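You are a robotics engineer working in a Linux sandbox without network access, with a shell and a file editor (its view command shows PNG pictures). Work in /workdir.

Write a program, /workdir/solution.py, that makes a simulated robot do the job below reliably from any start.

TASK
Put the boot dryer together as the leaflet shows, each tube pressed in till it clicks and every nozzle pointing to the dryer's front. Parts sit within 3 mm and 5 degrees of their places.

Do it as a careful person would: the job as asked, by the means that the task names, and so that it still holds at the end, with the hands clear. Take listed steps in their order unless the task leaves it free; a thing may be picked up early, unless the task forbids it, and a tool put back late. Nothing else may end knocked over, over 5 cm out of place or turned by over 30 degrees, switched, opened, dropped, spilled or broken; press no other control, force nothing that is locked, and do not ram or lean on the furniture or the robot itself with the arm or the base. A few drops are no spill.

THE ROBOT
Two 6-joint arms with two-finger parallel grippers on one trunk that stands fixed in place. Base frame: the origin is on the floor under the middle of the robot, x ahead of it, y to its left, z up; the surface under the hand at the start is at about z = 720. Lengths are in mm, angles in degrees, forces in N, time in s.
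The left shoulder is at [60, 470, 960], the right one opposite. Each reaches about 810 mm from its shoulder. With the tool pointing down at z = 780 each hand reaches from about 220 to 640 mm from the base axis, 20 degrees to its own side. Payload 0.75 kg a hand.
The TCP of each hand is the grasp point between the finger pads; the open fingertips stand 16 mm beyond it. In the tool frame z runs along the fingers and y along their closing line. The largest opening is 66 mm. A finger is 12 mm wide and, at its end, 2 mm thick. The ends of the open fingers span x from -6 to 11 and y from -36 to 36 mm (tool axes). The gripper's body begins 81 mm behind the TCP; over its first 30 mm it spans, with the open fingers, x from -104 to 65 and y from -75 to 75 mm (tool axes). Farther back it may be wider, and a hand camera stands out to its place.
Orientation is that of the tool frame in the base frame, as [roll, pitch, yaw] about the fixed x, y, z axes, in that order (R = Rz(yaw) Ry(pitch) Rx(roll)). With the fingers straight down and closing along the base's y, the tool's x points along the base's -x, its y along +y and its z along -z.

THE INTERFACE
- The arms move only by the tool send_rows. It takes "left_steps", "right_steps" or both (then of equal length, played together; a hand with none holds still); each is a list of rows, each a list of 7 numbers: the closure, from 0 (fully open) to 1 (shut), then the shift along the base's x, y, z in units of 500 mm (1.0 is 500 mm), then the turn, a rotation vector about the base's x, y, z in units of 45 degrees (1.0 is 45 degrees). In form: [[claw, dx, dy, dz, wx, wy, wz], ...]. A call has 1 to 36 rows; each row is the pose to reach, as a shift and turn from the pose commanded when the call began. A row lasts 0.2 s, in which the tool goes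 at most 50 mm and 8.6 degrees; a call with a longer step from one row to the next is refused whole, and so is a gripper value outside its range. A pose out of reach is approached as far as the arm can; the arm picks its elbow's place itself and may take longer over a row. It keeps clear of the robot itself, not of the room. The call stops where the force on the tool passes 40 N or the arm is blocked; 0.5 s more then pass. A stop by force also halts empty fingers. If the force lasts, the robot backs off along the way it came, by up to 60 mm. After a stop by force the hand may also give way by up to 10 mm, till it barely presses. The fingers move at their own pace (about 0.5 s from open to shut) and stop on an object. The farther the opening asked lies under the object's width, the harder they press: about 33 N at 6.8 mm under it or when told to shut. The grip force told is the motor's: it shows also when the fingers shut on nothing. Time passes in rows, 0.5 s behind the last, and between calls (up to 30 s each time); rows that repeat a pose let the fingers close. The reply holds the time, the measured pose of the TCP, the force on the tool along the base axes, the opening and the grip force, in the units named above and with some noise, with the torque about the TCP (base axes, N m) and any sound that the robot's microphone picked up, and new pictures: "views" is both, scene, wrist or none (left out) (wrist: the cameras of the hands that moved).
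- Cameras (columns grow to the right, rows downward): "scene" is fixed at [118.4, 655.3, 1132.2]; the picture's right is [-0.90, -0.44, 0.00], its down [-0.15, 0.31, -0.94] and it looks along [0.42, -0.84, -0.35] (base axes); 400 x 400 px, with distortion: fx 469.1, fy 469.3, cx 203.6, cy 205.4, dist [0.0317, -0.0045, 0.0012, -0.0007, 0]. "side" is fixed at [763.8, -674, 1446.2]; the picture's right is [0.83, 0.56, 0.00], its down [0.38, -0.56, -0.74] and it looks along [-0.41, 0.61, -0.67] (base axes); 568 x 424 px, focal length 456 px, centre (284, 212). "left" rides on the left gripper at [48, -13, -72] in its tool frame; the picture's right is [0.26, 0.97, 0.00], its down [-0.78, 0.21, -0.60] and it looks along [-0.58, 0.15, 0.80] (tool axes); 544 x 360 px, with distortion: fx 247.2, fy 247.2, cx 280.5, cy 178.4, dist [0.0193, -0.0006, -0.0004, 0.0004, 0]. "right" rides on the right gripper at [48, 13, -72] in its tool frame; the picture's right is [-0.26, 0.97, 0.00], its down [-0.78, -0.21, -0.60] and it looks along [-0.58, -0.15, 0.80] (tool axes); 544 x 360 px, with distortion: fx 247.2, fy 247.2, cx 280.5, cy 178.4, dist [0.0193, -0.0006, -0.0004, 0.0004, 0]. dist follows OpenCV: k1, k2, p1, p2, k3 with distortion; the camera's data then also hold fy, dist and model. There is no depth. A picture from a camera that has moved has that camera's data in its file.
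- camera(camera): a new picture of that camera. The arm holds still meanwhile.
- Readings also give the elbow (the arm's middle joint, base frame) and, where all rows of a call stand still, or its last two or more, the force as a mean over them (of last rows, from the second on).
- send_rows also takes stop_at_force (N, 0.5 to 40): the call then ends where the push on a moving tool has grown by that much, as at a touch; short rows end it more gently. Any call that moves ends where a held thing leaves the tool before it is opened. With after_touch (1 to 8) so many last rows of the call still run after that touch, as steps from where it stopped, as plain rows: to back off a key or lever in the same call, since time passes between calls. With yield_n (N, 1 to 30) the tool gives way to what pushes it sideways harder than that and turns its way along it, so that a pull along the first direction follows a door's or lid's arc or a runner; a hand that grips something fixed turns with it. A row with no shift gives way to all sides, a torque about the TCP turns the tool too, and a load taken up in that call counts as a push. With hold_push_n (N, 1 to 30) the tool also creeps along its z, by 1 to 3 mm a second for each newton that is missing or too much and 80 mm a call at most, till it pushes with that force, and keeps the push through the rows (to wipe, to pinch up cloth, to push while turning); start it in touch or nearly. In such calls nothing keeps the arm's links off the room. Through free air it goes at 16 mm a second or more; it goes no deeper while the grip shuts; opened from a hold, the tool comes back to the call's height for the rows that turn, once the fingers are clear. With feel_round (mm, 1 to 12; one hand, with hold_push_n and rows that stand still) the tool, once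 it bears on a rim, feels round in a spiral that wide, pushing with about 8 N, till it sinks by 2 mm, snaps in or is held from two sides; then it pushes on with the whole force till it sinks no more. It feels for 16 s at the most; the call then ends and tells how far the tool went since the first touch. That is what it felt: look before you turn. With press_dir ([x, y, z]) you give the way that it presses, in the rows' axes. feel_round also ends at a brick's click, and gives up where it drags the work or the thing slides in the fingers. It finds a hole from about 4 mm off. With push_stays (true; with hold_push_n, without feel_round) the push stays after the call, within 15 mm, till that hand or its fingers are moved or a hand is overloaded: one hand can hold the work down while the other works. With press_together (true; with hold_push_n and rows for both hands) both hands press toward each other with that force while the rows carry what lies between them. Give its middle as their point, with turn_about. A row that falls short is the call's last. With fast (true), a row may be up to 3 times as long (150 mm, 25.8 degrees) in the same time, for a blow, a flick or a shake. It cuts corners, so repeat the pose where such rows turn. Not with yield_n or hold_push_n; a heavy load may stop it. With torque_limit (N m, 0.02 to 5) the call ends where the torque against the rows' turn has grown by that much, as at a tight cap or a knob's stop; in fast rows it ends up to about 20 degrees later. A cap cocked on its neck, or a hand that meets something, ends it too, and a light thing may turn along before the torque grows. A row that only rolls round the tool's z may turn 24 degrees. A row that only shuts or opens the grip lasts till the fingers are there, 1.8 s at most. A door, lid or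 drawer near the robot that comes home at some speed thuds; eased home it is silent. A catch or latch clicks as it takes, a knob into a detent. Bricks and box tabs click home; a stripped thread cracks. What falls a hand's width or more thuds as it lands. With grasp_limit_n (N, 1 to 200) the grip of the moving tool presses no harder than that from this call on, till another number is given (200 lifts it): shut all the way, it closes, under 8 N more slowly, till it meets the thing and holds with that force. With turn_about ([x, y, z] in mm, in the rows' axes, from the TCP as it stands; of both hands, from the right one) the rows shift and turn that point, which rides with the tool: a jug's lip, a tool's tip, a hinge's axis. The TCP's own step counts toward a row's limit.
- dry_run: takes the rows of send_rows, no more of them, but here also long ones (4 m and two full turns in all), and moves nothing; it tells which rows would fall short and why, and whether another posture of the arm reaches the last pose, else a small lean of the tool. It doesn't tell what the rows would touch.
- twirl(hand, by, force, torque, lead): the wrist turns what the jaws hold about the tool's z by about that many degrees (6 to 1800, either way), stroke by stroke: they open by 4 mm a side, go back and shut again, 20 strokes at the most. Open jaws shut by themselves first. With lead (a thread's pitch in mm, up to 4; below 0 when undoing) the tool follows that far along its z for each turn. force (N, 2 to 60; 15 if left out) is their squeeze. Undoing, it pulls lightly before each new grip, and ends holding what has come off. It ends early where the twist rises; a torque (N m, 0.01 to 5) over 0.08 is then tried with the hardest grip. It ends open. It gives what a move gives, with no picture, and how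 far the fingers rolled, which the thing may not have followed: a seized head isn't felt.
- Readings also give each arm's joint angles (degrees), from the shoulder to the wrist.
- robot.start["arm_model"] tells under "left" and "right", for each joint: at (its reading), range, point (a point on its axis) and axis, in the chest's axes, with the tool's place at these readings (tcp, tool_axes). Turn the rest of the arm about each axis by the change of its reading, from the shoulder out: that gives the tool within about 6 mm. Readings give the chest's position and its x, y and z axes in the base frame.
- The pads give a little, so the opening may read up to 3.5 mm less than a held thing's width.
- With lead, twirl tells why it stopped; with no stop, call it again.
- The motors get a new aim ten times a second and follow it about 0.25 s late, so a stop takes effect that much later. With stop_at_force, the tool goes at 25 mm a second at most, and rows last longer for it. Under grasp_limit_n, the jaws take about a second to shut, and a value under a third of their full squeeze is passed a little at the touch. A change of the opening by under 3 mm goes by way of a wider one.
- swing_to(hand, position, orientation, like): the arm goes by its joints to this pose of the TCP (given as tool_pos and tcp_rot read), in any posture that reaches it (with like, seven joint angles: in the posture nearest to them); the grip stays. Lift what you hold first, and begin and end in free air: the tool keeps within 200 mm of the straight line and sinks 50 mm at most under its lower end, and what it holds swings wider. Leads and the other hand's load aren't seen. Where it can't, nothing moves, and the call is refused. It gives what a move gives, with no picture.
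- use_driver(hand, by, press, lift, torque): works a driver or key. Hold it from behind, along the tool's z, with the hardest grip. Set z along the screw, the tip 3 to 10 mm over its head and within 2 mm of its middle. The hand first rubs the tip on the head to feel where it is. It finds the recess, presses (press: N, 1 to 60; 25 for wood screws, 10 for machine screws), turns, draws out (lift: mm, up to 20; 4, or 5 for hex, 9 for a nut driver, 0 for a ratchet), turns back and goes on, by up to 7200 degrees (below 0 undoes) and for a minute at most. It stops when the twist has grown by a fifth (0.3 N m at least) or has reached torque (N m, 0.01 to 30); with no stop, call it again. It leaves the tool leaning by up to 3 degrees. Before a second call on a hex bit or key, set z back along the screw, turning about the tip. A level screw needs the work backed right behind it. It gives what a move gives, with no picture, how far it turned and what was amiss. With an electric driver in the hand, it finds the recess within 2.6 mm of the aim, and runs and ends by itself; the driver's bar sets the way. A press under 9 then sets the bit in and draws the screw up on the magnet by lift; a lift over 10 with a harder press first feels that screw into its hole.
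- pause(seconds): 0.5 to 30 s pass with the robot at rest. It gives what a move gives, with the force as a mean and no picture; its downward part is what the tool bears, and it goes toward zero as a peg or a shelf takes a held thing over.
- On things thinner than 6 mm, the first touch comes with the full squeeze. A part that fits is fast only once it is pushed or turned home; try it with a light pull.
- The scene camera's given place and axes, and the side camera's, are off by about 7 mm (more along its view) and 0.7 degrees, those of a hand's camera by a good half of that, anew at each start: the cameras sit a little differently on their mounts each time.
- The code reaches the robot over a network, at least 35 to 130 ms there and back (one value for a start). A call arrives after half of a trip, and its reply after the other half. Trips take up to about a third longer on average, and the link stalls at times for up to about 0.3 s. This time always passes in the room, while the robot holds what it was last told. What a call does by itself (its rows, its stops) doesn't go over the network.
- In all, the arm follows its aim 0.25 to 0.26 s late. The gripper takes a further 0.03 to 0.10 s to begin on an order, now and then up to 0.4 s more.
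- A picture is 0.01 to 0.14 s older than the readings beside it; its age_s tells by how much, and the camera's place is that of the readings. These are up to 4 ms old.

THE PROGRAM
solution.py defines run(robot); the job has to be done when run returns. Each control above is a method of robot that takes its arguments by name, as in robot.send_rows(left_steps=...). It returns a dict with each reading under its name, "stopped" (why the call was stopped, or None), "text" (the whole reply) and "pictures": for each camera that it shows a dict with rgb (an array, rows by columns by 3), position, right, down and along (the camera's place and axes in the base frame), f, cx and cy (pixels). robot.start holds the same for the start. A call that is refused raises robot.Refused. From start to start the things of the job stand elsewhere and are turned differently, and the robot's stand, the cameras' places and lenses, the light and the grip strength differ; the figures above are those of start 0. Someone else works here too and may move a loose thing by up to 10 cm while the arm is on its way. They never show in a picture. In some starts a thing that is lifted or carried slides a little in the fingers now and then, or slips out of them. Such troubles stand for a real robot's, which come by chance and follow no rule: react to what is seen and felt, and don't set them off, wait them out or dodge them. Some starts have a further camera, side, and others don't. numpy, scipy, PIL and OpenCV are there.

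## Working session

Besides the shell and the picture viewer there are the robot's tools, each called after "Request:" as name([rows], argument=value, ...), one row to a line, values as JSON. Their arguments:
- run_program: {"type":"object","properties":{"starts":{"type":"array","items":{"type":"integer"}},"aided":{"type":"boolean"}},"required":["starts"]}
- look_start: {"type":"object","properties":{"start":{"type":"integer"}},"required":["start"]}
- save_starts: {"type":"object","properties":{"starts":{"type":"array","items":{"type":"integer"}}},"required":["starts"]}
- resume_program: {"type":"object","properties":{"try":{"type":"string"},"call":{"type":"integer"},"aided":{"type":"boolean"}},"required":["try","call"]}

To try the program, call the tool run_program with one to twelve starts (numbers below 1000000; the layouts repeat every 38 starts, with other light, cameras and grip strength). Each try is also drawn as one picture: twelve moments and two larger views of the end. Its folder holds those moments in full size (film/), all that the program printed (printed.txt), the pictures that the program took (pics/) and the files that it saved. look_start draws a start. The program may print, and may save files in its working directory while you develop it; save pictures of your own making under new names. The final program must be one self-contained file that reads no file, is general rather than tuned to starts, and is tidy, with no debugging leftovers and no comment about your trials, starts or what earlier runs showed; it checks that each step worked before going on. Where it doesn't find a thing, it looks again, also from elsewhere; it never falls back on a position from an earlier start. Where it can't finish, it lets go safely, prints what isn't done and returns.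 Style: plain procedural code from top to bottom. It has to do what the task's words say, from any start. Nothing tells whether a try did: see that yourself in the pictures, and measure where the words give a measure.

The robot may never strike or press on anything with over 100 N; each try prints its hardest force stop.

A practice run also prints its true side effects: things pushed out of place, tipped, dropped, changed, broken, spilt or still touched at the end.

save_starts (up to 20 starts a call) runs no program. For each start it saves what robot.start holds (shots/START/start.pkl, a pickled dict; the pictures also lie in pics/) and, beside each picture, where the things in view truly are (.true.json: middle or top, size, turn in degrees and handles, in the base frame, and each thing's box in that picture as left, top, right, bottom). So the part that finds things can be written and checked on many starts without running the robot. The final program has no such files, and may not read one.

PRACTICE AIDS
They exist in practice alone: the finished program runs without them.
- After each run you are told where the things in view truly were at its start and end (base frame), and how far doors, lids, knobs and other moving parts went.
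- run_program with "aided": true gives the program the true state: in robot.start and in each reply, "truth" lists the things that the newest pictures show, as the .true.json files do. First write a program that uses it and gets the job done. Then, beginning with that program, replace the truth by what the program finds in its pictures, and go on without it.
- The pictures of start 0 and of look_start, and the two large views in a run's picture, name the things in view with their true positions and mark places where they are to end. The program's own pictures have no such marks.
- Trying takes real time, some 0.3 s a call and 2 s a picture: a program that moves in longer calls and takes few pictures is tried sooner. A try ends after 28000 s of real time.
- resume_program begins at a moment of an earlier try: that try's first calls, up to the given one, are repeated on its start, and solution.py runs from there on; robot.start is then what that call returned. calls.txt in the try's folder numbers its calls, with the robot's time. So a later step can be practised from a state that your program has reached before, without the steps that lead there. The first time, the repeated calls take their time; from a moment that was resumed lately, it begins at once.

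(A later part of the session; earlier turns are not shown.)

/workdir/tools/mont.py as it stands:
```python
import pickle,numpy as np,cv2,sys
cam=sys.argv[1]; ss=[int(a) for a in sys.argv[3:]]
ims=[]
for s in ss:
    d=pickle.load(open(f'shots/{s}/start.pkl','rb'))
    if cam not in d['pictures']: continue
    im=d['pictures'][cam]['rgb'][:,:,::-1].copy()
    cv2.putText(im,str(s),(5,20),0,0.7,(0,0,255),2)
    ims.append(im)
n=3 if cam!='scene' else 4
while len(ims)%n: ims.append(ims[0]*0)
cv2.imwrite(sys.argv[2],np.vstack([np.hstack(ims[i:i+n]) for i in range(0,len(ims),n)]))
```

View /workdir/v/side.png

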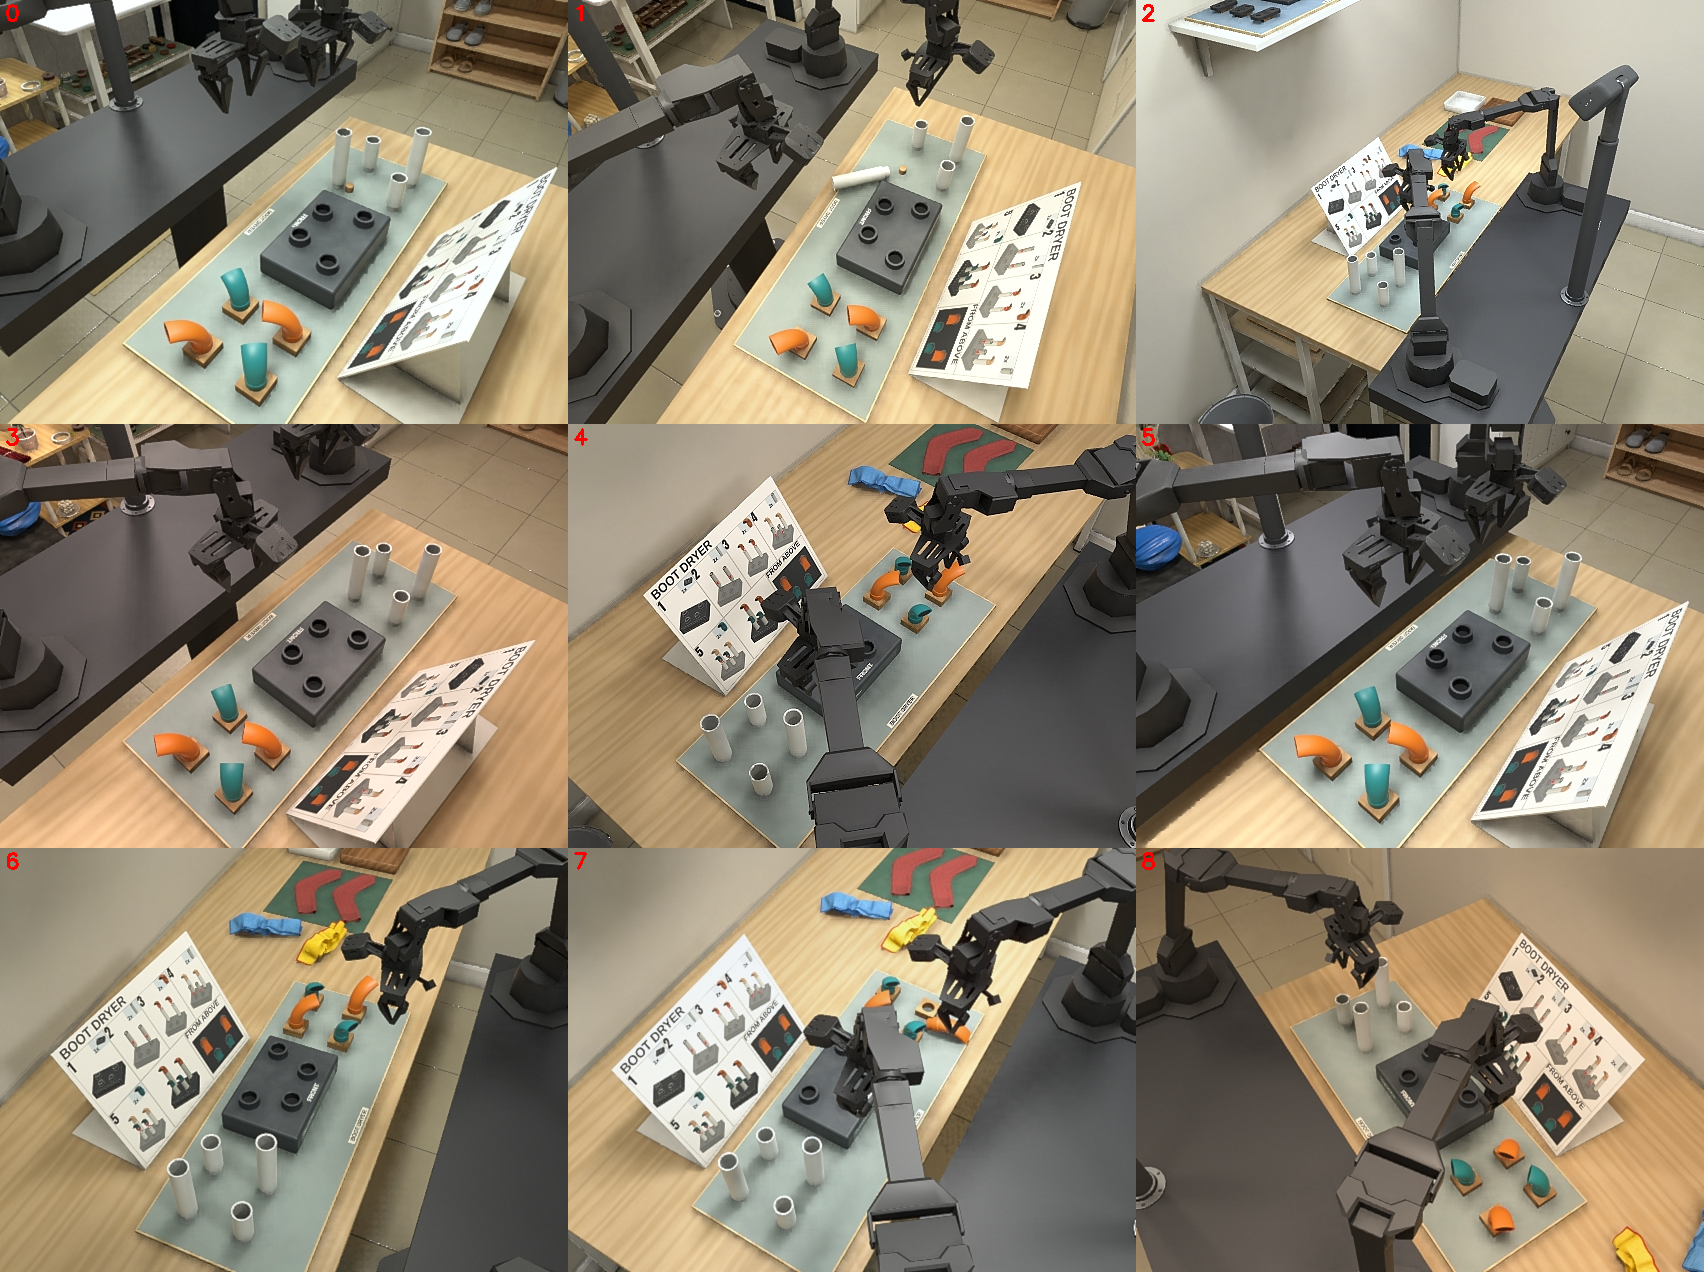

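View /workdir/v/scene.png

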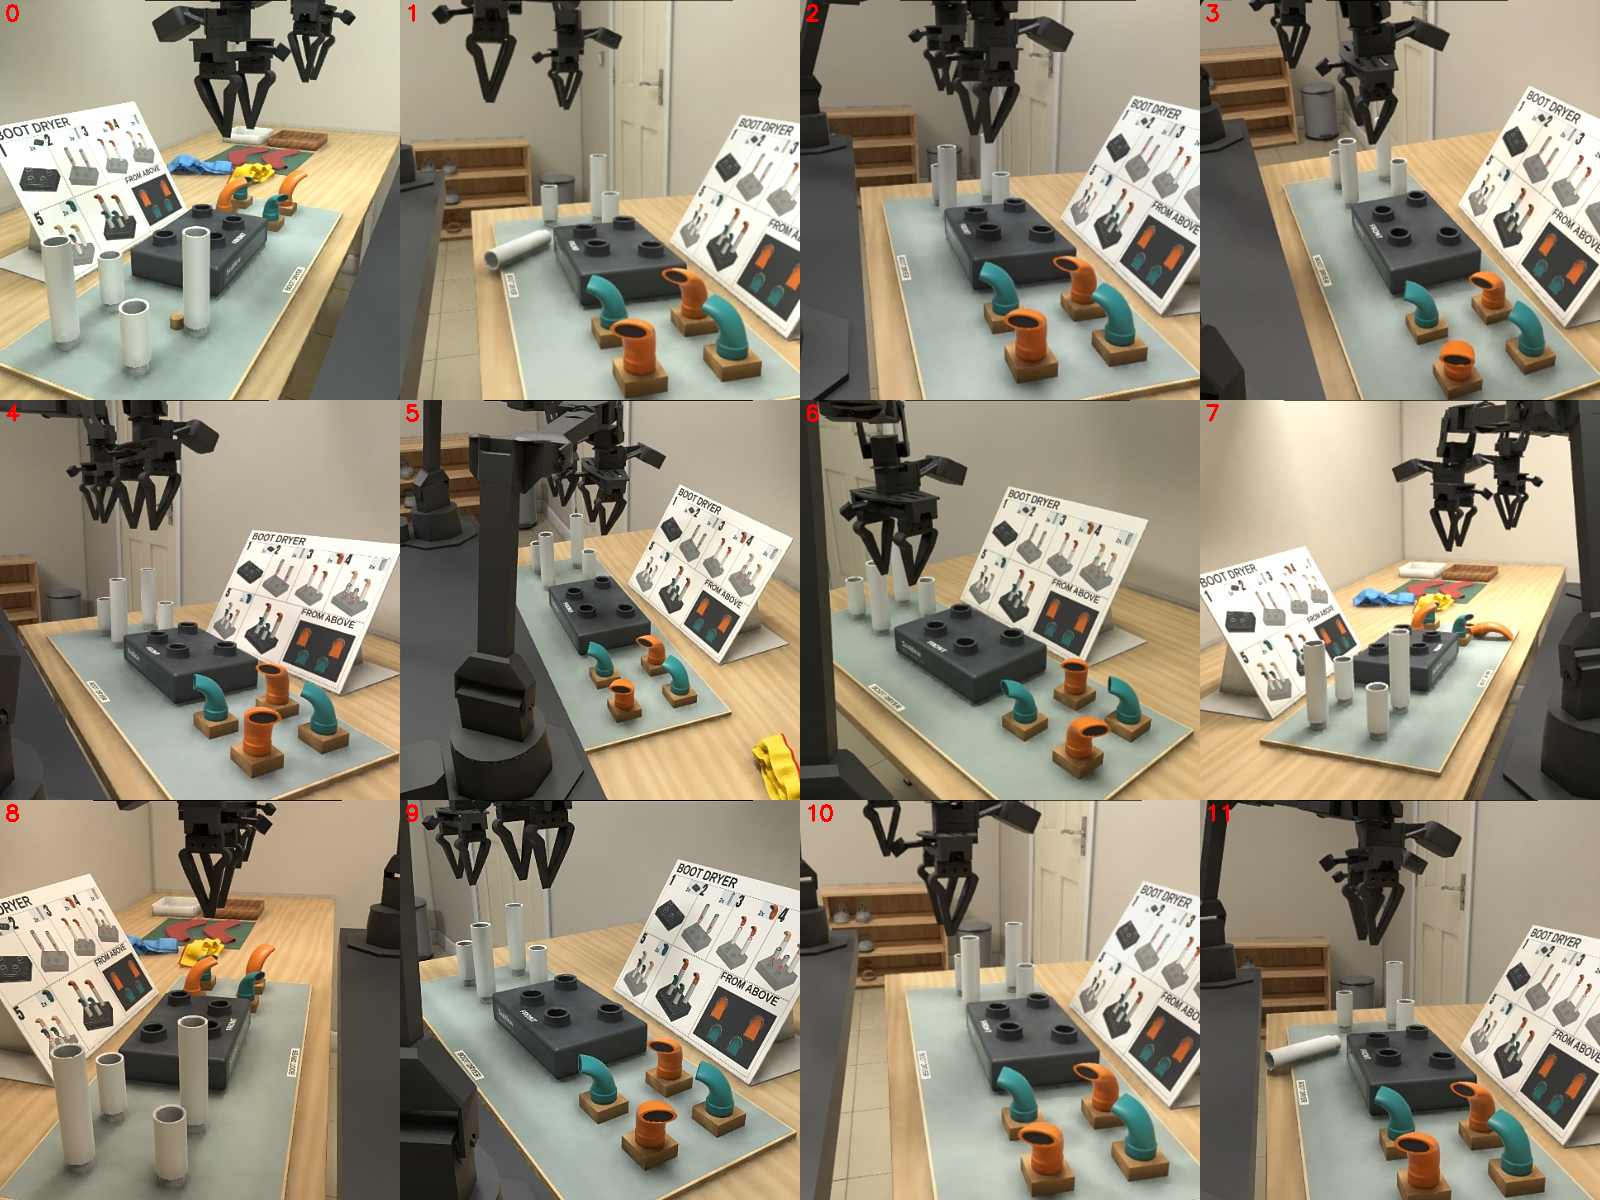

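```bash
cd /workdir; cat > tools/tab.py <<'E'
import json,glob,pickle,os,numpy as np
nom={'long dryer tube':[(-60,215),(55,320)],'short dryer tube':[(-60,320),(55,215)],'orange nozzle':[(-68,-334.5),(41,-224.5)],'teal nozzle':[(-67,-212),(50,-314)]}
for s in range(38):
    d=pickle.load(open(f'shots/{s}/start.pkl','rb'))
    th={}
    for f in glob.glob(f'shots/{s}/pics/*.true.json'):
        for t in json.load(open(f))['things']:
            th[(t['name'],tuple(t['centre']))]=t
    b=[t for t in th.values() if t['name']=='boot dryer base'][0]
    o=[]
    for k in sorted(th):
        t=th[k]
        if t['name'] in nom:
            r=np.array(t['centre'][:2])-b['centre'][:2]
            if min(np.hypot(*(r-n)) for n in nom[t['name']])>2 or t['tilt']: o.append((t['name'],r.tolist(),t['centre'][2],t['yaw'],t['tilt']))
    l=[(t['centre'],t['yaw']) for t in th.values() if t['name']=='leaflet']
    print(s,'S' if 'side' in d['pictures'] else '-',len(th),b['centre'][:2],b['yaw'],o,l, np.round(d['left_tool_pos']),np.round(d['right_tool_pos']))
E
python3 tools/tab.py
```

```text
0 S 10 [470.0, -80.0] -90.0 [('long dryer tube', [-92.0, 215.0], 809.0, -122.0, 0)] [] [ 340.   93. 1032.] [ 317. -156. 1080.]
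1 S 10 [470.0, 70.0] -90.0 [('long dryer tube', [-147.0, 131.0], 749.0, -47.0, 90)] [] [ 434.  289. 1019.] [ 276.  -86. 1057.]
2 S 11 [420.0, -80.0] -90.0 [] [([687.0, -119.0, 853.0], -92.0)] [ 349.   51. 1021.] [ 342. -239.  992.]
3 S 11 [420.0, -30.0] -90.0 [] [([674.0, -107.0, 853.0], -93.0)] [ 263.  120. 1084.] [ 323. -142. 1032.]
4 S 10 [470.0, 20.0] -90.0 [] [] [ 367.  200. 1033.] [ 334. -111. 1040.]
5 S 11 [370.0, 20.0] -90.0 [] [([637.0, -4.0, 853.0], -85.0)] [ 326.  137. 1018.] [ 327. -131. 1047.]
6 S 10 [520.0, -30.0] -90.0 [] [] [ 338.  702. 1009.] [ 328. -130.  992.]
7 S 10 [470.0, -30.0] -90.0 [('orange nozzle', [-133.0, -282.0], 749.0, -81.0, 65)] [] [ 326.  137. 1048.] [ 267. -108. 1061.]
8 S 11 [420.0, -80.0] -90.0 [] [([680.0, -150.0, 853.0], -94.0)] [ 337.  104. 1036.] [ 371. -277. 1039.]
9 S 11 [420.0, -30.0] -90.0 [] [([696.0, -99.0, 853.0], -94.0)] [327. 134. 998.] [ 316. -157. 1048.]
10 S 10 [470.0, 20.0] -90.0 [] [] [ 265.  117. 1081.] [ 326. -134. 1007.]
11 S 11 [420.0, 20.0] -90.0 [('long dryer tube', [-161.0, 151.0], 749.0, -59.0, 90)] [([682.0, -15.0, 853.0], -90.0)] [377. 179. 992.] [ 327. -134. 1015.]
12 S 10 [420.0, -30.0] -90.0 [] [] [ 276.   85. 1078.] [ 320. -149. 1045.]
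13 S 11 [420.0, 20.0] -90.0 [] [([683.0, 31.0, 853.0], -94.0)] [ 411.  235. 1006.] [ 331. -122. 1047.]
14 S 11 [420.0, 70.0] -90.0 [] [([690.0, 97.0, 853.0], -85.0)] [ 414.  294. 1031.] [341. -85. 966.]
15 S 10 [470.0, 20.0] -90.0 [] [] [359. 214. 992.] [ 278.  -76. 1060.]
16 S 10 [470.0, -130.0] -90.0 [] [] [345.  70. 966.] [ 314. -276. 1095.]
17 S 11 [370.0, 70.0] -90.0 [] [([647.0, 46.0, 853.0], -100.0)] [ 314.  162. 1080.] [342. -81. 966.]
18 S 10 [520.0, 70.0] -90.0 [] [] [ 294.  749. 1071.] [ 394. -135.  967.]
19 S 11 [420.0, 70.0] -90.0 [] [([698.0, 92.0, 853.0], -100.0)] [ 312.  167. 1071.] [342. -85. 992.]
20 S 10 [420.0, -80.0] -90.0 [] [] [ 283.   57. 1043.] [ 365. -279. 1073.]
21 S 11 [370.0, 70.0] -90.0 [] [([650.0, 65.0, 853.0], -100.0)] [ 358.  216. 1049.] [ 334. -111. 1011.]
22 S 11 [370.0, -80.0] -90.0 [('long dryer tube', [-80.0, 195.0], 810.0, 24.0, 1)] [([627.0, -75.0, 853.0], -89.0)] [336. 107. 995.] [ 354. -222. 1008.]
23 S 10 [520.0, -80.0] -90.0 [('orange nozzle', [27.0, -239.0], 781.0, 94.0, 6)] [] [ 332.  119. 1023.] [ 370. -270.  992.]
24 S 11 [370.0, -30.0] -90.0 [] [([646.0, 45.0, 853.0], -92.0)] [ 279.   72. 1060.] [ 311. -168. 1064.]
25 S 11 [470.0, -130.0] -90.0 [] [([736.0, -207.0, 853.0], -84.0)] [ 350.   32. 1010.] [ 401. -283.  989.]
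26 S 11 [370.0, 20.0] -90.0 [('long dryer tube', [37.0, 299.0], 810.0, 151.0, 2)] [([616.0, 32.0, 853.0], -91.0)] [ 367.  198. 1017.] [ 322. -145. 1058.]
27 S 11 [420.0, 20.0] -90.0 [('long dryer tube', [35.0, 301.0], 810.0, 150.0, 2)] [([701.0, -11.0, 853.0], -95.0)] [ 332.  121. 1028.] [ 316. -159. 1034.]
28 S 10 [520.0, -30.0] -90.0 [] [] [ 331.  123. 1050.] [ 262. -121. 1090.]
29 S 10 [520.0, 20.0] -90.0 [] [] [ 315.  161. 1056.] [339. -96. 990.]
30 S 10 [470.0, 20.0] -90.0 [('long dryer tube', [35.0, 300.0], 810.0, 64.0, 1)] [] [ 313.  163. 1039.] [ 274.  -88. 1076.]
31 S 10 [520.0, 70.0] -90.0 [] [] [ 410.  243. 1018.] [346. -66. 966.]
32 S 11 [420.0, 70.0] -90.0 [] [([676.0, 146.0, 853.0], -91.0)] [ 351.  226. 1023.] [ 345.  -73. 1021.]
33 S 11 [420.0, 70.0] -90.0 [] [([703.0, 22.0, 853.0], -84.0)] [ 413.  285. 1024.] [ 343.  -81. 1010.]
34 S 10 [470.0, -30.0] -90.0 [('short dryer tube', [-41.0, 301.0], 777.0, 62.0, 2)] [] [ 336.  109. 1037.] [ 323. -142. 1042.]
35 S 11 [420.0, 70.0] -90.0 [('orange nozzle', [-59.0, -290.0], 781.0, -23.0, 6)] [([685.0, -43.0, 853.0], -93.0)] [ 335.  250. 1095.] [340. -89. 966.]
36 S 12 [370.0, -130.0] -90.0 [('long dryer tube', [-80.0, 195.0], 810.0, -100.0, 2)] [([651.0, -150.0, 853.0], -98.0)] [352.  13. 996.] [ 415. -428. 1058.]
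37 S 10 [470.0, -80.0] -90.0 [] [] [401. 113. 966.] [ 330. -255. 1039.]
```

Request:
look_start(start=23)

```text
t: 0.0
left_tool_pos: [332.5, 118.6, 1023.0]
left_tcp_rot: [179.3, -0.6, 179.9]
left_force: [-0.3, 0.3, 0.0]
left_ft_torque: [-0.03, 0.03, -0.02]
left_grip_width: 66.0
left_gripper_force: 0.1
left_joint angles: [52.2, 17.7, 0.0, 73.3, 0.1, 90.0, 52.0]
left_elbow: [150.4, 352.2, 1225.4]
right_tool_pos: [370.2, -269.9, 991.9]
right_tcp_rot: [-179.5, -0.7, -179.8]
right_force: [-0.3, -1.6, -0.2]
right_ft_torque: [-0.03, -0.1, 0.0]
right_grip_width: 66.1
right_gripper_force: 0.1
right_joint angles: [32.9, 3.8, 0.0, 98.5, 0.0, 78.6, 32.6]
right_elbow: [126.0, -424.8, 1255.4]
chest position: [0.2, -0.1, 960.0]
chest axes: [[1.0, 0.0, 0.0], [0.0, 1.0, 0.0], [0.0, 0.0, 1.0]]
pictures: runs/003_start23/pics/000_scene.png, runs/003_start23/pics/000_right.png, runs/003_start23/pics/000_left.png, runs/003_start23/pics/000_side.png
```

```bash
cd /workdir; python3 tools/mont.py side v/side.png 22 23 26 27 30 34 35 36 11; python3 tools/mont.py scene v/scene.png 22 23 26 27 30 34 35 36; python3 - <<'E'
import cv2
im=cv2.imread('/workdir/shots/9/pics/000_scene.png')
cv2.imwrite('/workdir/v/a.png',cv2.resize(im[50:270,220:400],None,fx=5,fy=5,interpolation=cv2.INTER_CUBIC))
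E
```

```text
(no output)
```

View /workdir/v/side.png

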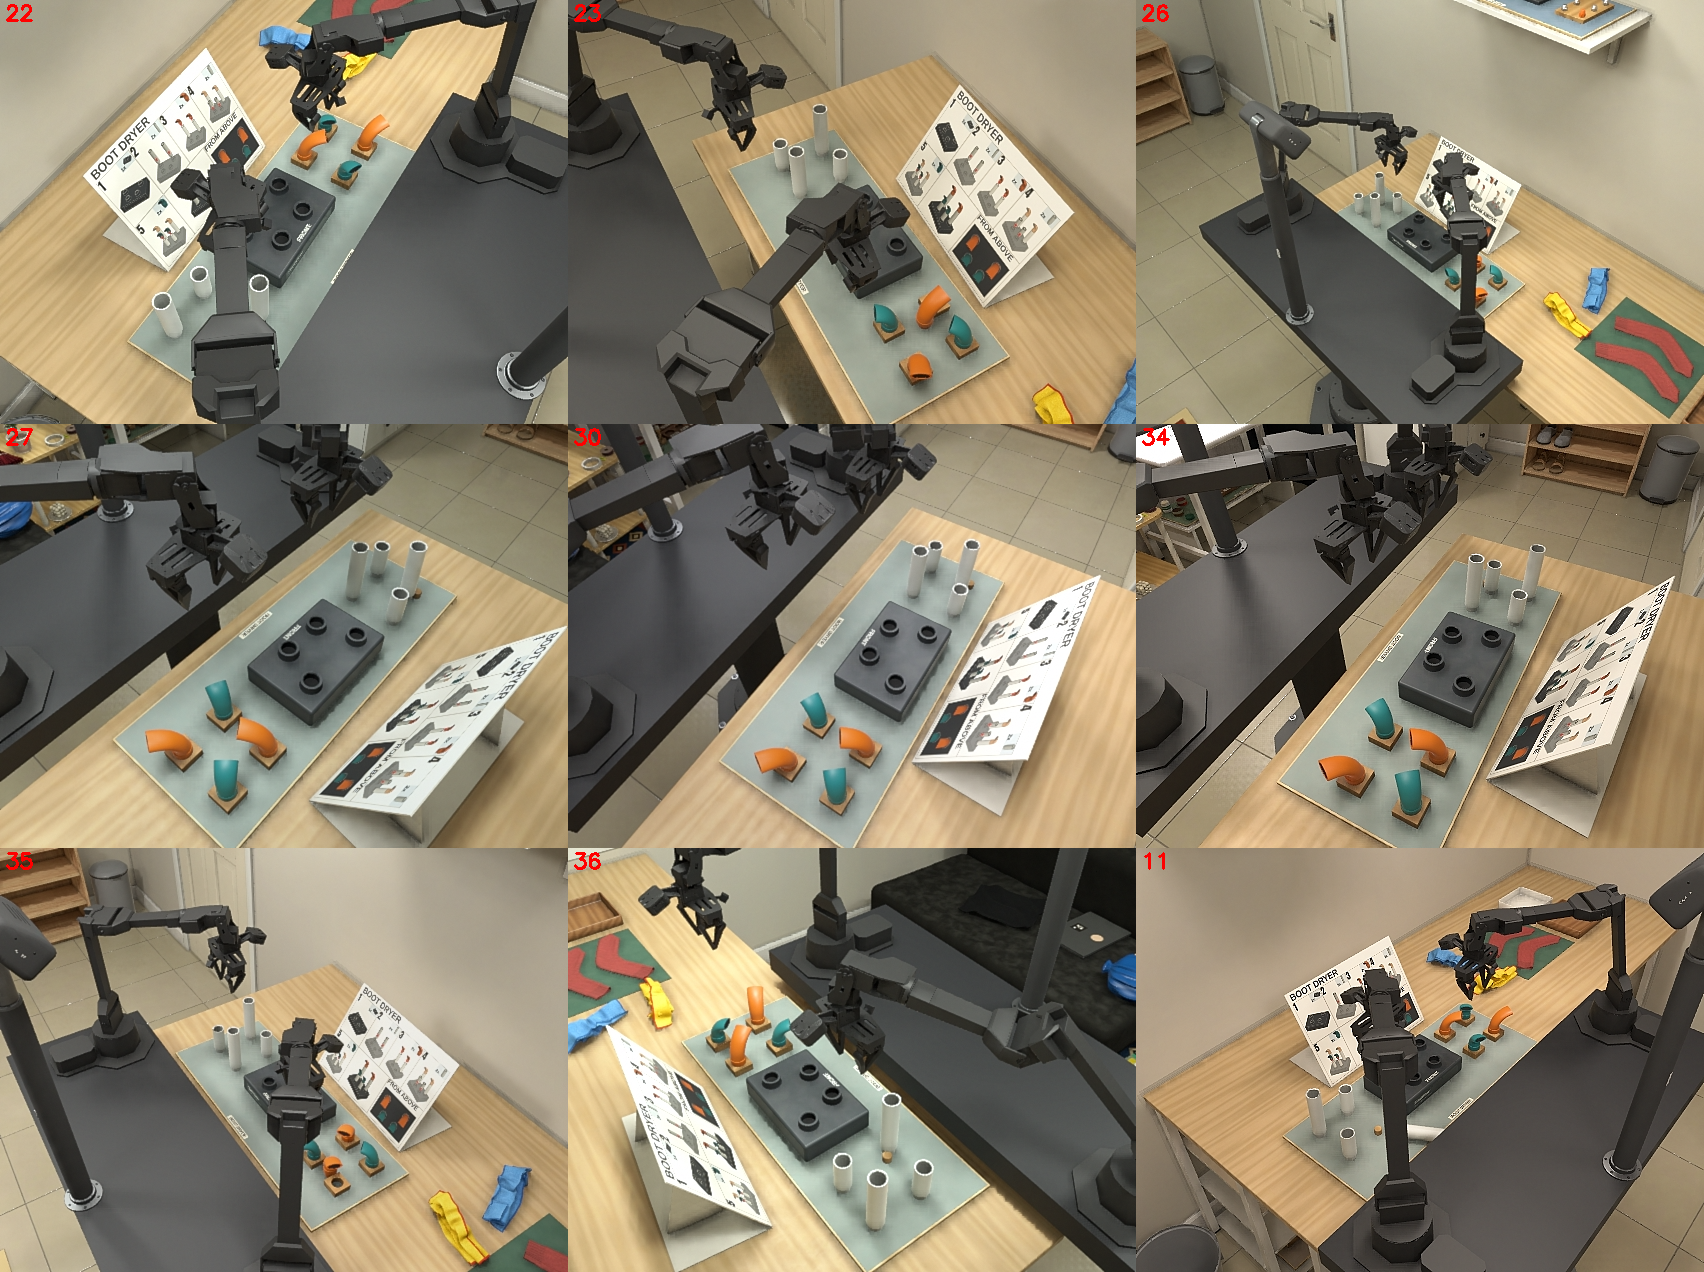

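View /workdir/v/right.png

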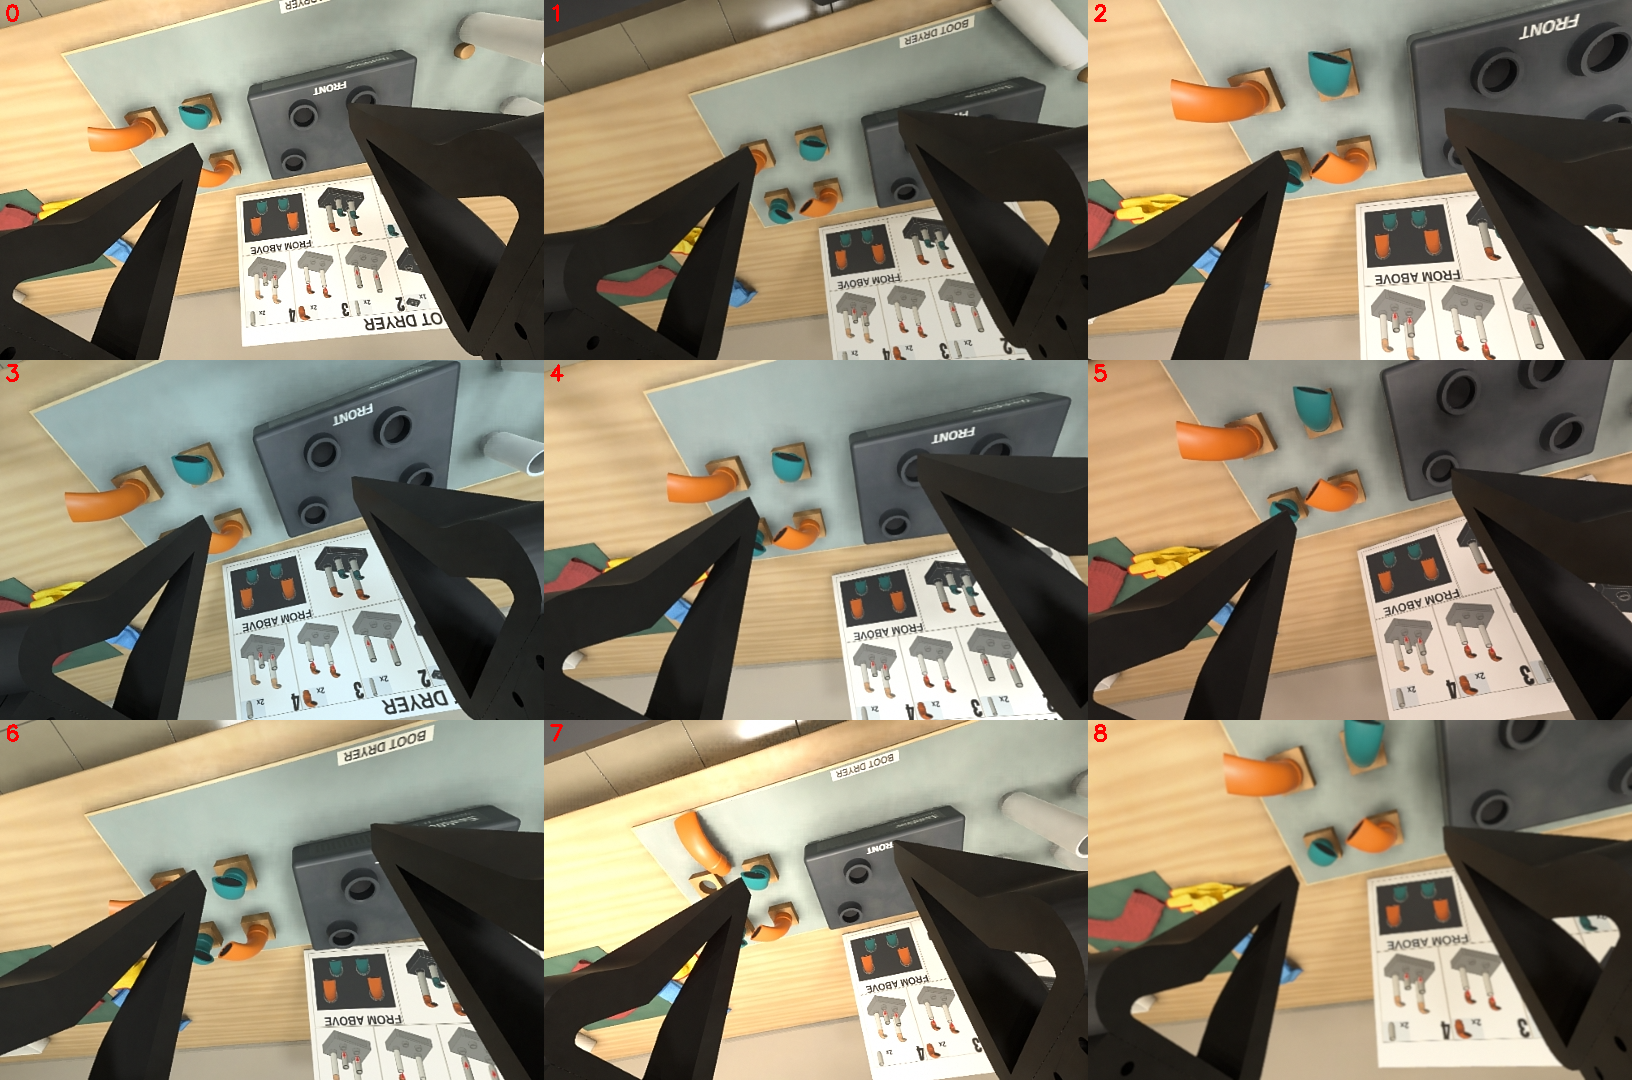

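```bash
cd /workdir; cat > solution.py <<'E'
import numpy as np, pickle, os, sys, time
from scipy.spatial.transform import Rotation as Rot
LOG=[]
S={}
def pose(h):
    r=S['r']; return np.array(r[h+'_tool_pos'],float), Rot.from_euler('xyz',r[h+'_tcp_rot'],degrees=True).as_matrix()
def ori(az,tilt,roll=0):
    R0=np.diag([-1.,1,-1])
    return Rot.from_euler('z',az,degrees=True).as_matrix()@Rot.from_euler('y',-tilt,degrees=True).as_matrix()@R0@Rot.from_euler('z',roll,degrees=True).as_matrix()
def move(robot,h,p,R,claw=0,views='none',hold=2,**kw):
    p0,R0=pose(h); d=np.array(p)-p0; w=Rot.from_matrix(R@R0.T).as_rotvec(degrees=True)
    n=int(max(1,np.ceil(np.linalg.norm(d)/35),np.ceil(np.linalg.norm(w)/7)))
    rows=[[claw,*(d*min(1,(i+1)/n)/500),*(w*min(1,(i+1)/n)/45)] for i in range(n+hold)]
    r=robot.send_rows(**{h+'_steps':rows},views=views,**kw); S['r']=r; LOG.append(r)
    p1,R1=pose(h)
    print('move',h,np.round(p,1),'err',np.round(p1-p,1),np.round(Rot.from_matrix(R1@R.T).as_rotvec(degrees=True),1),r[h+'_force'],r[h+'_joint angles'],r['stopped'])
    return r
def run(robot):
    print(os.getcwd(), os.listdir('.'), sys.version, [a for a in dir(robot) if not a.startswith('_')])
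    S['r']=robot.start
    print(robot.start.keys()); print(robot.start.get('truth'))
    bx,by=470,20
    move(robot,'left',(330,300,1030),ori(0,0))
    for p,R in [((bx+110,by-60,960),ori(10,25)),((bx+160,by-110,920),ori(10,25)),((bx+160,by+20,920),ori(10,25))]:
        move(robot,'right',p,R); r=move(robot,'right',p,R,views='wrist')
    print(r['text'])
    for p,R in [((bx,by,900),ori(20,-10)),((bx,by-30,900),ori(50,45,-120)),((bx,by-260,900),ori(20,-10)),((bx-60,by-250,850),ori(20,20)),((bx-120,by-220,830),ori(30,40))]:
        move(robot,'right',p,R); r=move(robot,'right',p,R,views='both')
    print(r['text'])
    r=robot.dry_run(right_steps=[[0,0.5,0.8,0.1,0,0,0]]); print(r)
    for p,R in [((bx,by+270,950),ori(-20,-10)),((bx-130,by+300,860),ori(-30,30))]:
        move(robot,'left',p,R); r=move(robot,'left',p,R,views='both')
    r=robot.camera(camera='left'); print(r['text'], r.keys())
    pickle.dump(LOG,open('log.pkl','wb'))
E
```

```text
(no output)
```

Request:
run_program(starts=[4], aided=true)

```text
start 4: the program ran to its end; ended at 36 s after 23 calls; force stops 0; side effects: none; picture: runs/004_start4/film.png
truly, at the start (base frame, mm): orange nozzle middle [511.0, -205.0, 781.0], turned -55.0 degrees; orange nozzle middle [402.0, -315.0, 781.0], turned -30.0 degrees; teal nozzle middle [520.0, -294.0, 774.0], turned -140.0 degrees; teal nozzle middle [403.0, -192.0, 774.0], turned -115.0 degrees; long dryer tube middle [525.0, 340.0, 809.0], turned -90.0 degrees; long dryer tube middle [410.0, 235.0, 809.0], turned -90.0 degrees; short dryer tube middle [525.0, 235.0, 777.0], turned -90.0 degrees; short dryer tube middle [410.0, 340.0, 777.0], turned -90.0 degrees; boot dryer base middle [470.0, 20.0, 769.0], turned -90.0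 degrees; boot dryer work board middle [440.0, 20.0, 735.0], turned -90.0 degrees
truly, at the end (base frame, mm): orange nozzle middle [511.0, -205.0, 781.0], turned -55.0 degrees; orange nozzle middle [402.0, -315.0, 781.0], turned -30.0 degrees; teal nozzle middle [520.0, -294.0, 774.0], turned -140.0 degrees; teal nozzle middle [403.0, -192.0, 774.0], turned -115.0 degrees; long dryer tube middle [525.0, 340.0, 809.0], turned -90.0 degrees; long dryer tube middle [410.0, 235.0, 809.0], turned -90.0 degrees; short dryer tube middle [525.0, 235.0, 777.0], turned -90.0 degrees; short dryer tube middle [410.0, 340.0, 777.0], turned -90.0 degrees; boot dryer work board middle [440.0, 20.0, 735.0], turned -90.0 degrees; boot dryer base middle [470.0, 20.0, 769.0], turned -90.0 degrees; yellow duster middle [585.0, -548.0, 740.0]
2 at its end (1 is at the shoulder); short by 142.0 mm and 0.0 degrees; no clear posture reaches the last pose from here)', 'truth': [{'name': 'orange nozzle', 'centre': [511.0, -205.0, 781.0], 'size': [42.0, 71.0, 95.0], 'yaw': -55.0, 'tilt': 0, 'foot_top_z': [734.0, 829.0]}, {'name': 'orange nozzle', 'centre': [402.0, -315.0, 781.0], 'size': [42.0, 71.0, 95.0], 'yaw': -30.0, 'tilt': 0, 'foot_top_z': [734.0, 829.0]}, {'name': 'teal nozzle', 'centre': [520.0, -294.0, 774.0], 'size': [42.0, 53.0, 81.0], 'yaw': -140.0, 'tilt': 0, 'foot_top_z': [734.0, 815.0]}, {'name': 'teal nozzle', 'centre': [403.0, -192.0, 774.0], 'size': [42.0, 53.0, 81.0], 'yaw': -115.0, 'tilt': 0, 'foot_top_z': [734.0, 815.0]}, {'name': 'long dryer tube', 'centre': [525.0, 340.0, 809.0], 'size': [37.0, 37.0, 157.0], 'yaw': -90.0, 'tilt': 0, 'foot_top_z': [731.0, 888.0]}, {'name': 'long dryer tube', 'centre': [410.0, 235.0, 809.0], 'size': [37.0, 37.0, 157.0], 'yaw': -90.0, 'tilt':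 0, 'foot_top_z': [731.0, 888.0]}, {'name': 'short dryer tube', 'centre': [525.0, 235.0, 777.0], 'size': [37.0, 37.0, 92.0], 'yaw': -90.0, 'tilt': 0, 'foot_top_z': [731.0, 823.0]}, {'name': 'short dryer tube', 'centre': [410.0, 340.0, 777.0], 'size': [37.0, 37.0, 92.0], 'yaw': -90.0, 'tilt': 0, 'foot_top_z': [731.0, 823.0]}, {'name': 'boot dryer work board', 'centre': [440.0, 20.0, 735.0], 'size': [780.0, 320.0, 31.0], 'yaw': -90.0, 'tilt': 0, 'foot_top_z': [720.0, 751.0]}, {'name': 'boot dryer base', 'centre': [470.0, 20.0, 769.0], 'size': [250.0, 170.0, 76.0], 'yaw': -90.0, 'tilt': 0, 'foot_top_z': [731.0, 807.0]}, {'name': 'yellow duster', 'centre': [585.0, -548.0, 740.0], 'corners': [[543.0, -646.0, 732.0], [595.0, -655.0, 737.0], [630.0, -452.0, 730.0], [593.0, -455.0, 720.0]], 'top_z': 778.0}, {'name': 'leaflet', 'centre': [747.0, 35.0, 853.0], 'size': [420.0, 193.0, 265.0], 'yaw': -84.0, 'tilt': 0, 'foot_top_z': [720.0, 985.0]}], 'pictures': {}}
move left [470 290 950] err [-0.9 -1.8 -0.4] [-0.8  0.3  0.5] [-12.0, 4.8, -3.5] [23.3, 26.5, 0.0, 74.2, 1.5, 89.3, 3.4] None
move left [470 290 950] err [ 0.3  1.7 -0.5] [ 0.1 -0.1 -0.1] [-1.3, 0.1, 2.2] [23.3, 26.5, 0.0, 74.2, 0.4, 89.2, 3.1] None
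move left [340 320 860] err [-1.1 -1.1  1.1] [0.3 0.4 0. ] [8.7, -3.3, -2.9] [27.9, -6.4, 0.0, 146.4, 5.1, 10.6, -6.9] None
move left [340 320 860] err [-1.3 -0.7  0.2] [-0.2 -0.6 -0.3] [6.3, -2.9, -2.4] [27.5, -6.4, 0.0, 147.2, 8.9, 8.8, -11.3] None
taken dict_keys(['stopped', 'text', 'taken', 'truth', 'pictures'])
```

```bash
cd /workdir; ls runs/004_start4 runs/004_start4/*/ | head -120; cut -c1-900 runs/004_start4/printed.txt | head -70; cat runs/004_start4/calls.txt | cut -c1-200 | head
```

```text
runs/004_start4:
calls.txt
film
film.png
log.pkl
pics
printed.txt
solution.py

runs/004_start4/film/:
00_0s.png
01_5s.png
02_9s.png
03_15s.png
04_16s.png
05_22s.png
06_23s.png
07_26s.png
08_29s.png
09_33s.png
10_36s.png
11_36s.png

runs/004_start4/pics/:
000_left.json
000_left.png
000_right.json
000_right.png
000_scene.json
000_scene.png
000_side.json
000_side.png
003_right.json
003_right.png
006_right.json
006_right.png
008_right.json
008_right.png
010_right.json
010_right.png
010_scene.json
010_scene.png
013_right.json
013_right.png
013_scene.json
013_scene.png
016_right.json
016_right.png
016_scene.json
016_scene.png
018_right.json
018_right.png
018_scene.json
018_scene.png
020_right.json
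020_right.png
020_scene.json
020_scene.png
023_left.json
023_left.png
023_scene.json
023_scene.png
025_left.json
025_left.png
025_scene.json
025_scene.png
026_left.json
026_left.png
/workdir/runs/004_start4 ['.link', 'solution.py', 'printed.txt', 'pics'] 3.13.15 (main, Aug  5 2026, 12:25:43) [GCC 15.3.0] ['Refused', 'start']
dict_keys(['stopped', 'text', 't', 'left_tool_pos', 'left_tcp_rot', 'left_force', 'left_ft_torque', 'left_grip_width', 'left_gripper_force', 'left_joint angles', 'left_elbow', 'right_tool_pos', 'right_tcp_rot', 'right_force', 'right_ft_torque', 'right_grip_width', 'right_gripper_force', 'right_joint angles', 'right_elbow', 'chest position', 'chest axes', 'truth', 'pictures', 'arm_model'])
[{'name': 'orange nozzle', 'centre': [511.0, -205.0, 781.0], 'size': [42.0, 71.0, 95.0], 'yaw': -55.0, 'tilt': 0, 'foot_top_z': [734.0, 829.0]}, {'name': 'orange nozzle', 'centre': [402.0, -315.0, 781.0], 'size': [42.0, 71.0, 95.0], 'yaw': -30.0, 'tilt': 0, 'foot_top_z': [734.0, 829.0]}, {'name': 'teal nozzle', 'centre': [520.0, -294.0, 774.0], 'size': [42.0, 53.0, 81.0], 'yaw': -140.0, 'tilt': 0, 'foot_top_z': [734.0, 815.0]}, {'name': 'teal nozzle', 'centre': [403.0, -192.0, 774.0], 'size': [42.0, 53.0, 81.0], 'yaw': -115.0, 'tilt': 0, 'foot_top_z': [734.0, 815.0]}, {'name': 'long dryer tube', 'centre': [525.0, 340.0, 809.0], 'size': [37.0, 37.0, 157.0], 'yaw': -90.0, 'tilt': 0, 'foot_top_z': [731.0, 888.0]}, {'name': 'long dryer tube', 'centre': [410.0, 235.0, 809.0], 'size': [37.0, 37.0, 157.0], 'yaw': -90.0, 'tilt': 0, 'foot_top_z': [731.0, 888.0]}, {'name': 'short dryer tube', 'cen
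move left [ 330  300 1030] err [ 1.3 -0.6  1.8] [0.1 0.3 0.1] [9.1, -5.2, 3.6] [32.1, -6.8, 0.0, 103.2, 0.2, 83.9, 32.1] None
move right [580 -40 960] err [-49.3 -15.8   8.4] [-0.9  5.6 -1.5] [-6.0, -5.3, 0.0] [44.9, 57.9, 0.0, 15.1, -11.3, 91.3, 34.6] None
move right [580 -40 960] err [-46.3 -14.6  11.5] [-0.2  4.8 -1.5] [0.3, -0.6, 1.0] [44.8, 59.2, 0.0, 12.1, -11.3, 91.9, 34.3] None
move right [630 -90 920] err [-80.6  27.8  47.8] [ 0.1  3.5 -1.2] [-1.4, -0.5, 2.7] [43.4, 59.9, 0.0, 11.7, -11.5, 90.1, 32.8] None
move right [630 -90 920] err [-72.9  23.3  38.8] [-0.1  3.4 -1.1] [-1.8, -1.3, 2.8] [42.6, 60.4, 0.0, 12.6, -11.4, 88.7, 32.2] None
move right [630  40 920] err [ -72.8 -106.7   37. ] [-0.3  3.5 -1.1] [-3.4, -2.8, 2.1] [42.6, 60.4, 0.0, 12.9, -11.4, 88.5, 32.1] None
move right [630  40 920] err [ -72.1 -106.3   36.9] [-0.1  3.3 -1. ] [-0.6, -1.3, 2.4] [42.6, 60.7, 0.0, 12.4, -11.4, 88.5, 32.1] None
t: 7.7
left_tool_pos: [330.8, 299.8, 1031.5]
left_tcp_rot: [179.9, -0.3, -179.9]
left_force: [5.7, -4.1, 1.6]
left_ft_torque: [0.06, 0.16, 0.01]
left_grip_width: 66.0
left_gripper_force: 0.1
left_joint angles: [32.1, -6.9, 0.0, 103.4, 0.1, 83.9, 32.1]
left_elbow: [77.6, 459.7, 1266.9]
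right_tool_pos: [557.9, -66.3, 956.9]
right_tcp_rot: [179.5, 21.7, -171.2]
right_force: [-0.6, -1.3, 2.4]
right_ft_torque: [-0.2, 0.1, -0.05]
right_grip_width: 66.1
right_gripper_force: 0.1
right_joint angles: [42.6, 60.7, 0.0, 12.4, -11.4, 88.5, 32.1]
right_elbow: [276.7, -271.2, 1053.8]
right hand out of reach, approached as far as the arm can: row 1 (row 1: the arm is stretched; short by 34.0 mm and 1.0 degrees)
right joints allow a turn about the tool's z of: [140.0, -200.0]
chest position: [-0.1, -0.0, 959.8]
chest axes: [[1.0, 0.0, 0.0], [0.0, 1.0, 0.0], [0.0, 0.0, 1.0]]
move right [470  20 900] err [ 85.6 -86.5  48.9] [  7.8 -29.5 -10.5] [-6.2, -5.1, -0.9] [42.6, 59.8, 0.0, 15.5, -11.0, 87.5, 32.2] None
move right [470  20 900] err [ 85.2 -85.2  51.1] [  8.3 -29.6 -10.6] [3.2, 3.1, 0.4] [42.6, 59.3, 0.0, 16.0, -10.7, 87.0, 32.2] None
move right [470 -10 900] err [ -6.4  -2.  -12.1] [-2.3  2.3  0.6] [8.9, 10.6, -3.7] [48.0, 33.0, 0.0, 85.3, 5.5, 19.9, -126.9] None
move right [470 -10 900] err [-0.6 -0.6 -1.1] [-0.2  0.3  0.3] [10.1, 11.4, -3.1] [47.7, 32.2, 0.0, 85.8, 6.2, 17.4, -127.7] None
move right [ 470 -240  900] err [ 1.7  0.4 16.3] [-3.1  1.4  0.3] [-12.0, -6.4, -1.5] [29.4, 35.2, 0.0, 66.3, -0.4, 91.2, 9.3] None
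move right [ 470 -240  900] err [ 0.2  0.6 -9.2] [-0.6  1.3 -0.3] [13.7, 7.8, -0.9] [28.6, 35.2, 0.0, 71.0, 1.6, 85.1, 8.6] None
move right [ 410 -230  850] err [-0.2 -1.2  4.1] [ 0.  -0.4  0.1] [8.5, 5.7, -4.1] [37.1, 13.8, 0.0, 117.0, -11.8, 30.2, 26.2] None
move right [ 410 -230  850] err [ 0.2 -0.8  4.3] [ 0.2 -0.6  0. ] [2.6, 1.8, 0.3] [37.1, 13.8, 0.0, 117.0, -11.9, 30.0, 26.4] None
move right [ 350 -200  830] err [2.1 1.3 5.5] [ 0.4 -0.4  0.1] [1.7, 1.2, -1.3] [48.8, 11.1, 0.0, 137.3, -121.7, 14.0, 136.9] None
move right [ 350 -200  830] err [0.4 0.5 3.1] [ 0.8 -0.3  0.2] [1.8, 1.2, 4.2] [48.8, 11.4, 0.0, 137.8, -125.0, 14.3, 140.5] None
t: 29.4
left_tool_pos: [330.2, 300.6, 1031.7]
left_tcp_rot: [180.0, -0.2, -179.9]
left_force: [2.6, -2.0, 1.2]
left_mean force: [3.32, -1.99, 0.95]
left_ft_torque: [0.09, 0.15, -0.02]
left_grip_width: 66.0
left_gripper_force: 0.0
left_joint angles: [32.0, -7.2, 0.0, 103.6, 0.1, 83.8, 32.1]
left_elbow: [76.3, 457.1, 1262.8]
right_tool_pos: [350.4, -199.5, 833.1]
right_tcp_rot: [179.3, 40.6, -150.3]
right_force: [1.8, 1.2, 4.2]
right_mean force: [1.74, 0.86, 3.2]
right_ft_torque: [0.05, 0.34, 0.06]
right_grip_width: 66.1
right_gripper_force: 0.1
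right_joint angles: [48.8, 11.4, 0.0, 137.8, -125.0, 14.3, 140.5]
right_elbow: [136.3, -382.1, 1242.3]
right joints allow a turn about the tool's z of: [40.0, -310.0]
chest position: [-0.1, -0.0, 959.8]
chest axes: [[1.0, 0.0, 0.0], [0.0, 1.0, 0.0], [0.0, 0.0, 1.0]]
{'stopped': None, 'text': 'right hand would fall short: row 1 (row 1: joint 2 at its end (1 is at the shoulder); short by 142.0 mm and 0.0 degrees; no clear posture reaches the last pose from here)', 'right hand would fall short': 'row 1 (row 1: joint 2 at its end (1 is at the shoulder); short by 142.0 mm and 0.0 degrees; no clear posture reaches the last pose from here)', 'truth': [{'name': 'orange nozzle', 'centre': [511.0, -205.0, 781.0], 'size': [42.0, 71.0, 95.0], 'yaw': -55.0, 'tilt': 0, 'foot_top_z': [734.0, 829.0]}, {'name': 'orange nozzle', 'centre': [402.0, -315.0, 781.0], 'size': [42.0, 71.0, 95.0], 'yaw': -30.0, 'tilt': 0, 'foot_top_z': [734.0, 829.0]}, {'name': 'teal nozzle', 'centre': [520.0, -294.0, 774.0], 'size': [42.0, 53.0, 81.0], 'yaw': -140.0, 'tilt': 0, 'foot_top_z': [734.0, 815.0]}, {'name': 'teal nozzle', 'centre': [403.0, -192.0, 774.0], 'size': [42.0, 53.0, 81.0
move left [470 290 950] err [-0.9 -1.8 -0.4] [-0.8  0.3  0.5] [-12.0, 4.8, -3.5] [23.3, 26.5, 0.0, 74.2, 1.5, 89.3, 3.4] None
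move left [470 290 950] err [ 0.3  1.7 -0.5] [ 0.1 -0.1 -0.1] [-1.3, 0.1, 2.2] [23.3, 26.5, 0.0, 74.2, 0.4, 89.2, 3.1] None
move left [340 320 860] err [-1.1 -1.1  1.1] [0.3 0.4 0. ] [8.7, -3.3, -2.9] [27.9, -6.4, 0.0, 146.4, 5.1, 10.6, -6.9] None
move left [340 320 860] err [-1.3 -0.7  0.2] [-0.2 -0.6 -0.3] [6.3, -2.9, -2.4] [27.5, -6.4, 0.0, 147.2, 8.9, 8.8, -11.3] None
taken dict_keys(['stopped', 'text', 'taken', 'truth', 'pictures'])
1 1.8 s send_rows
2 3.8 s send_rows
3 4.6 s send_rows
4 5.4 s send_rows
5 6.1 s send_rows
6 6.9 s send_rows
7 7.7 s send_rows
8 8.7 s send_rows
9 9.4 s send_rows
10 15.0 s send_rows
```

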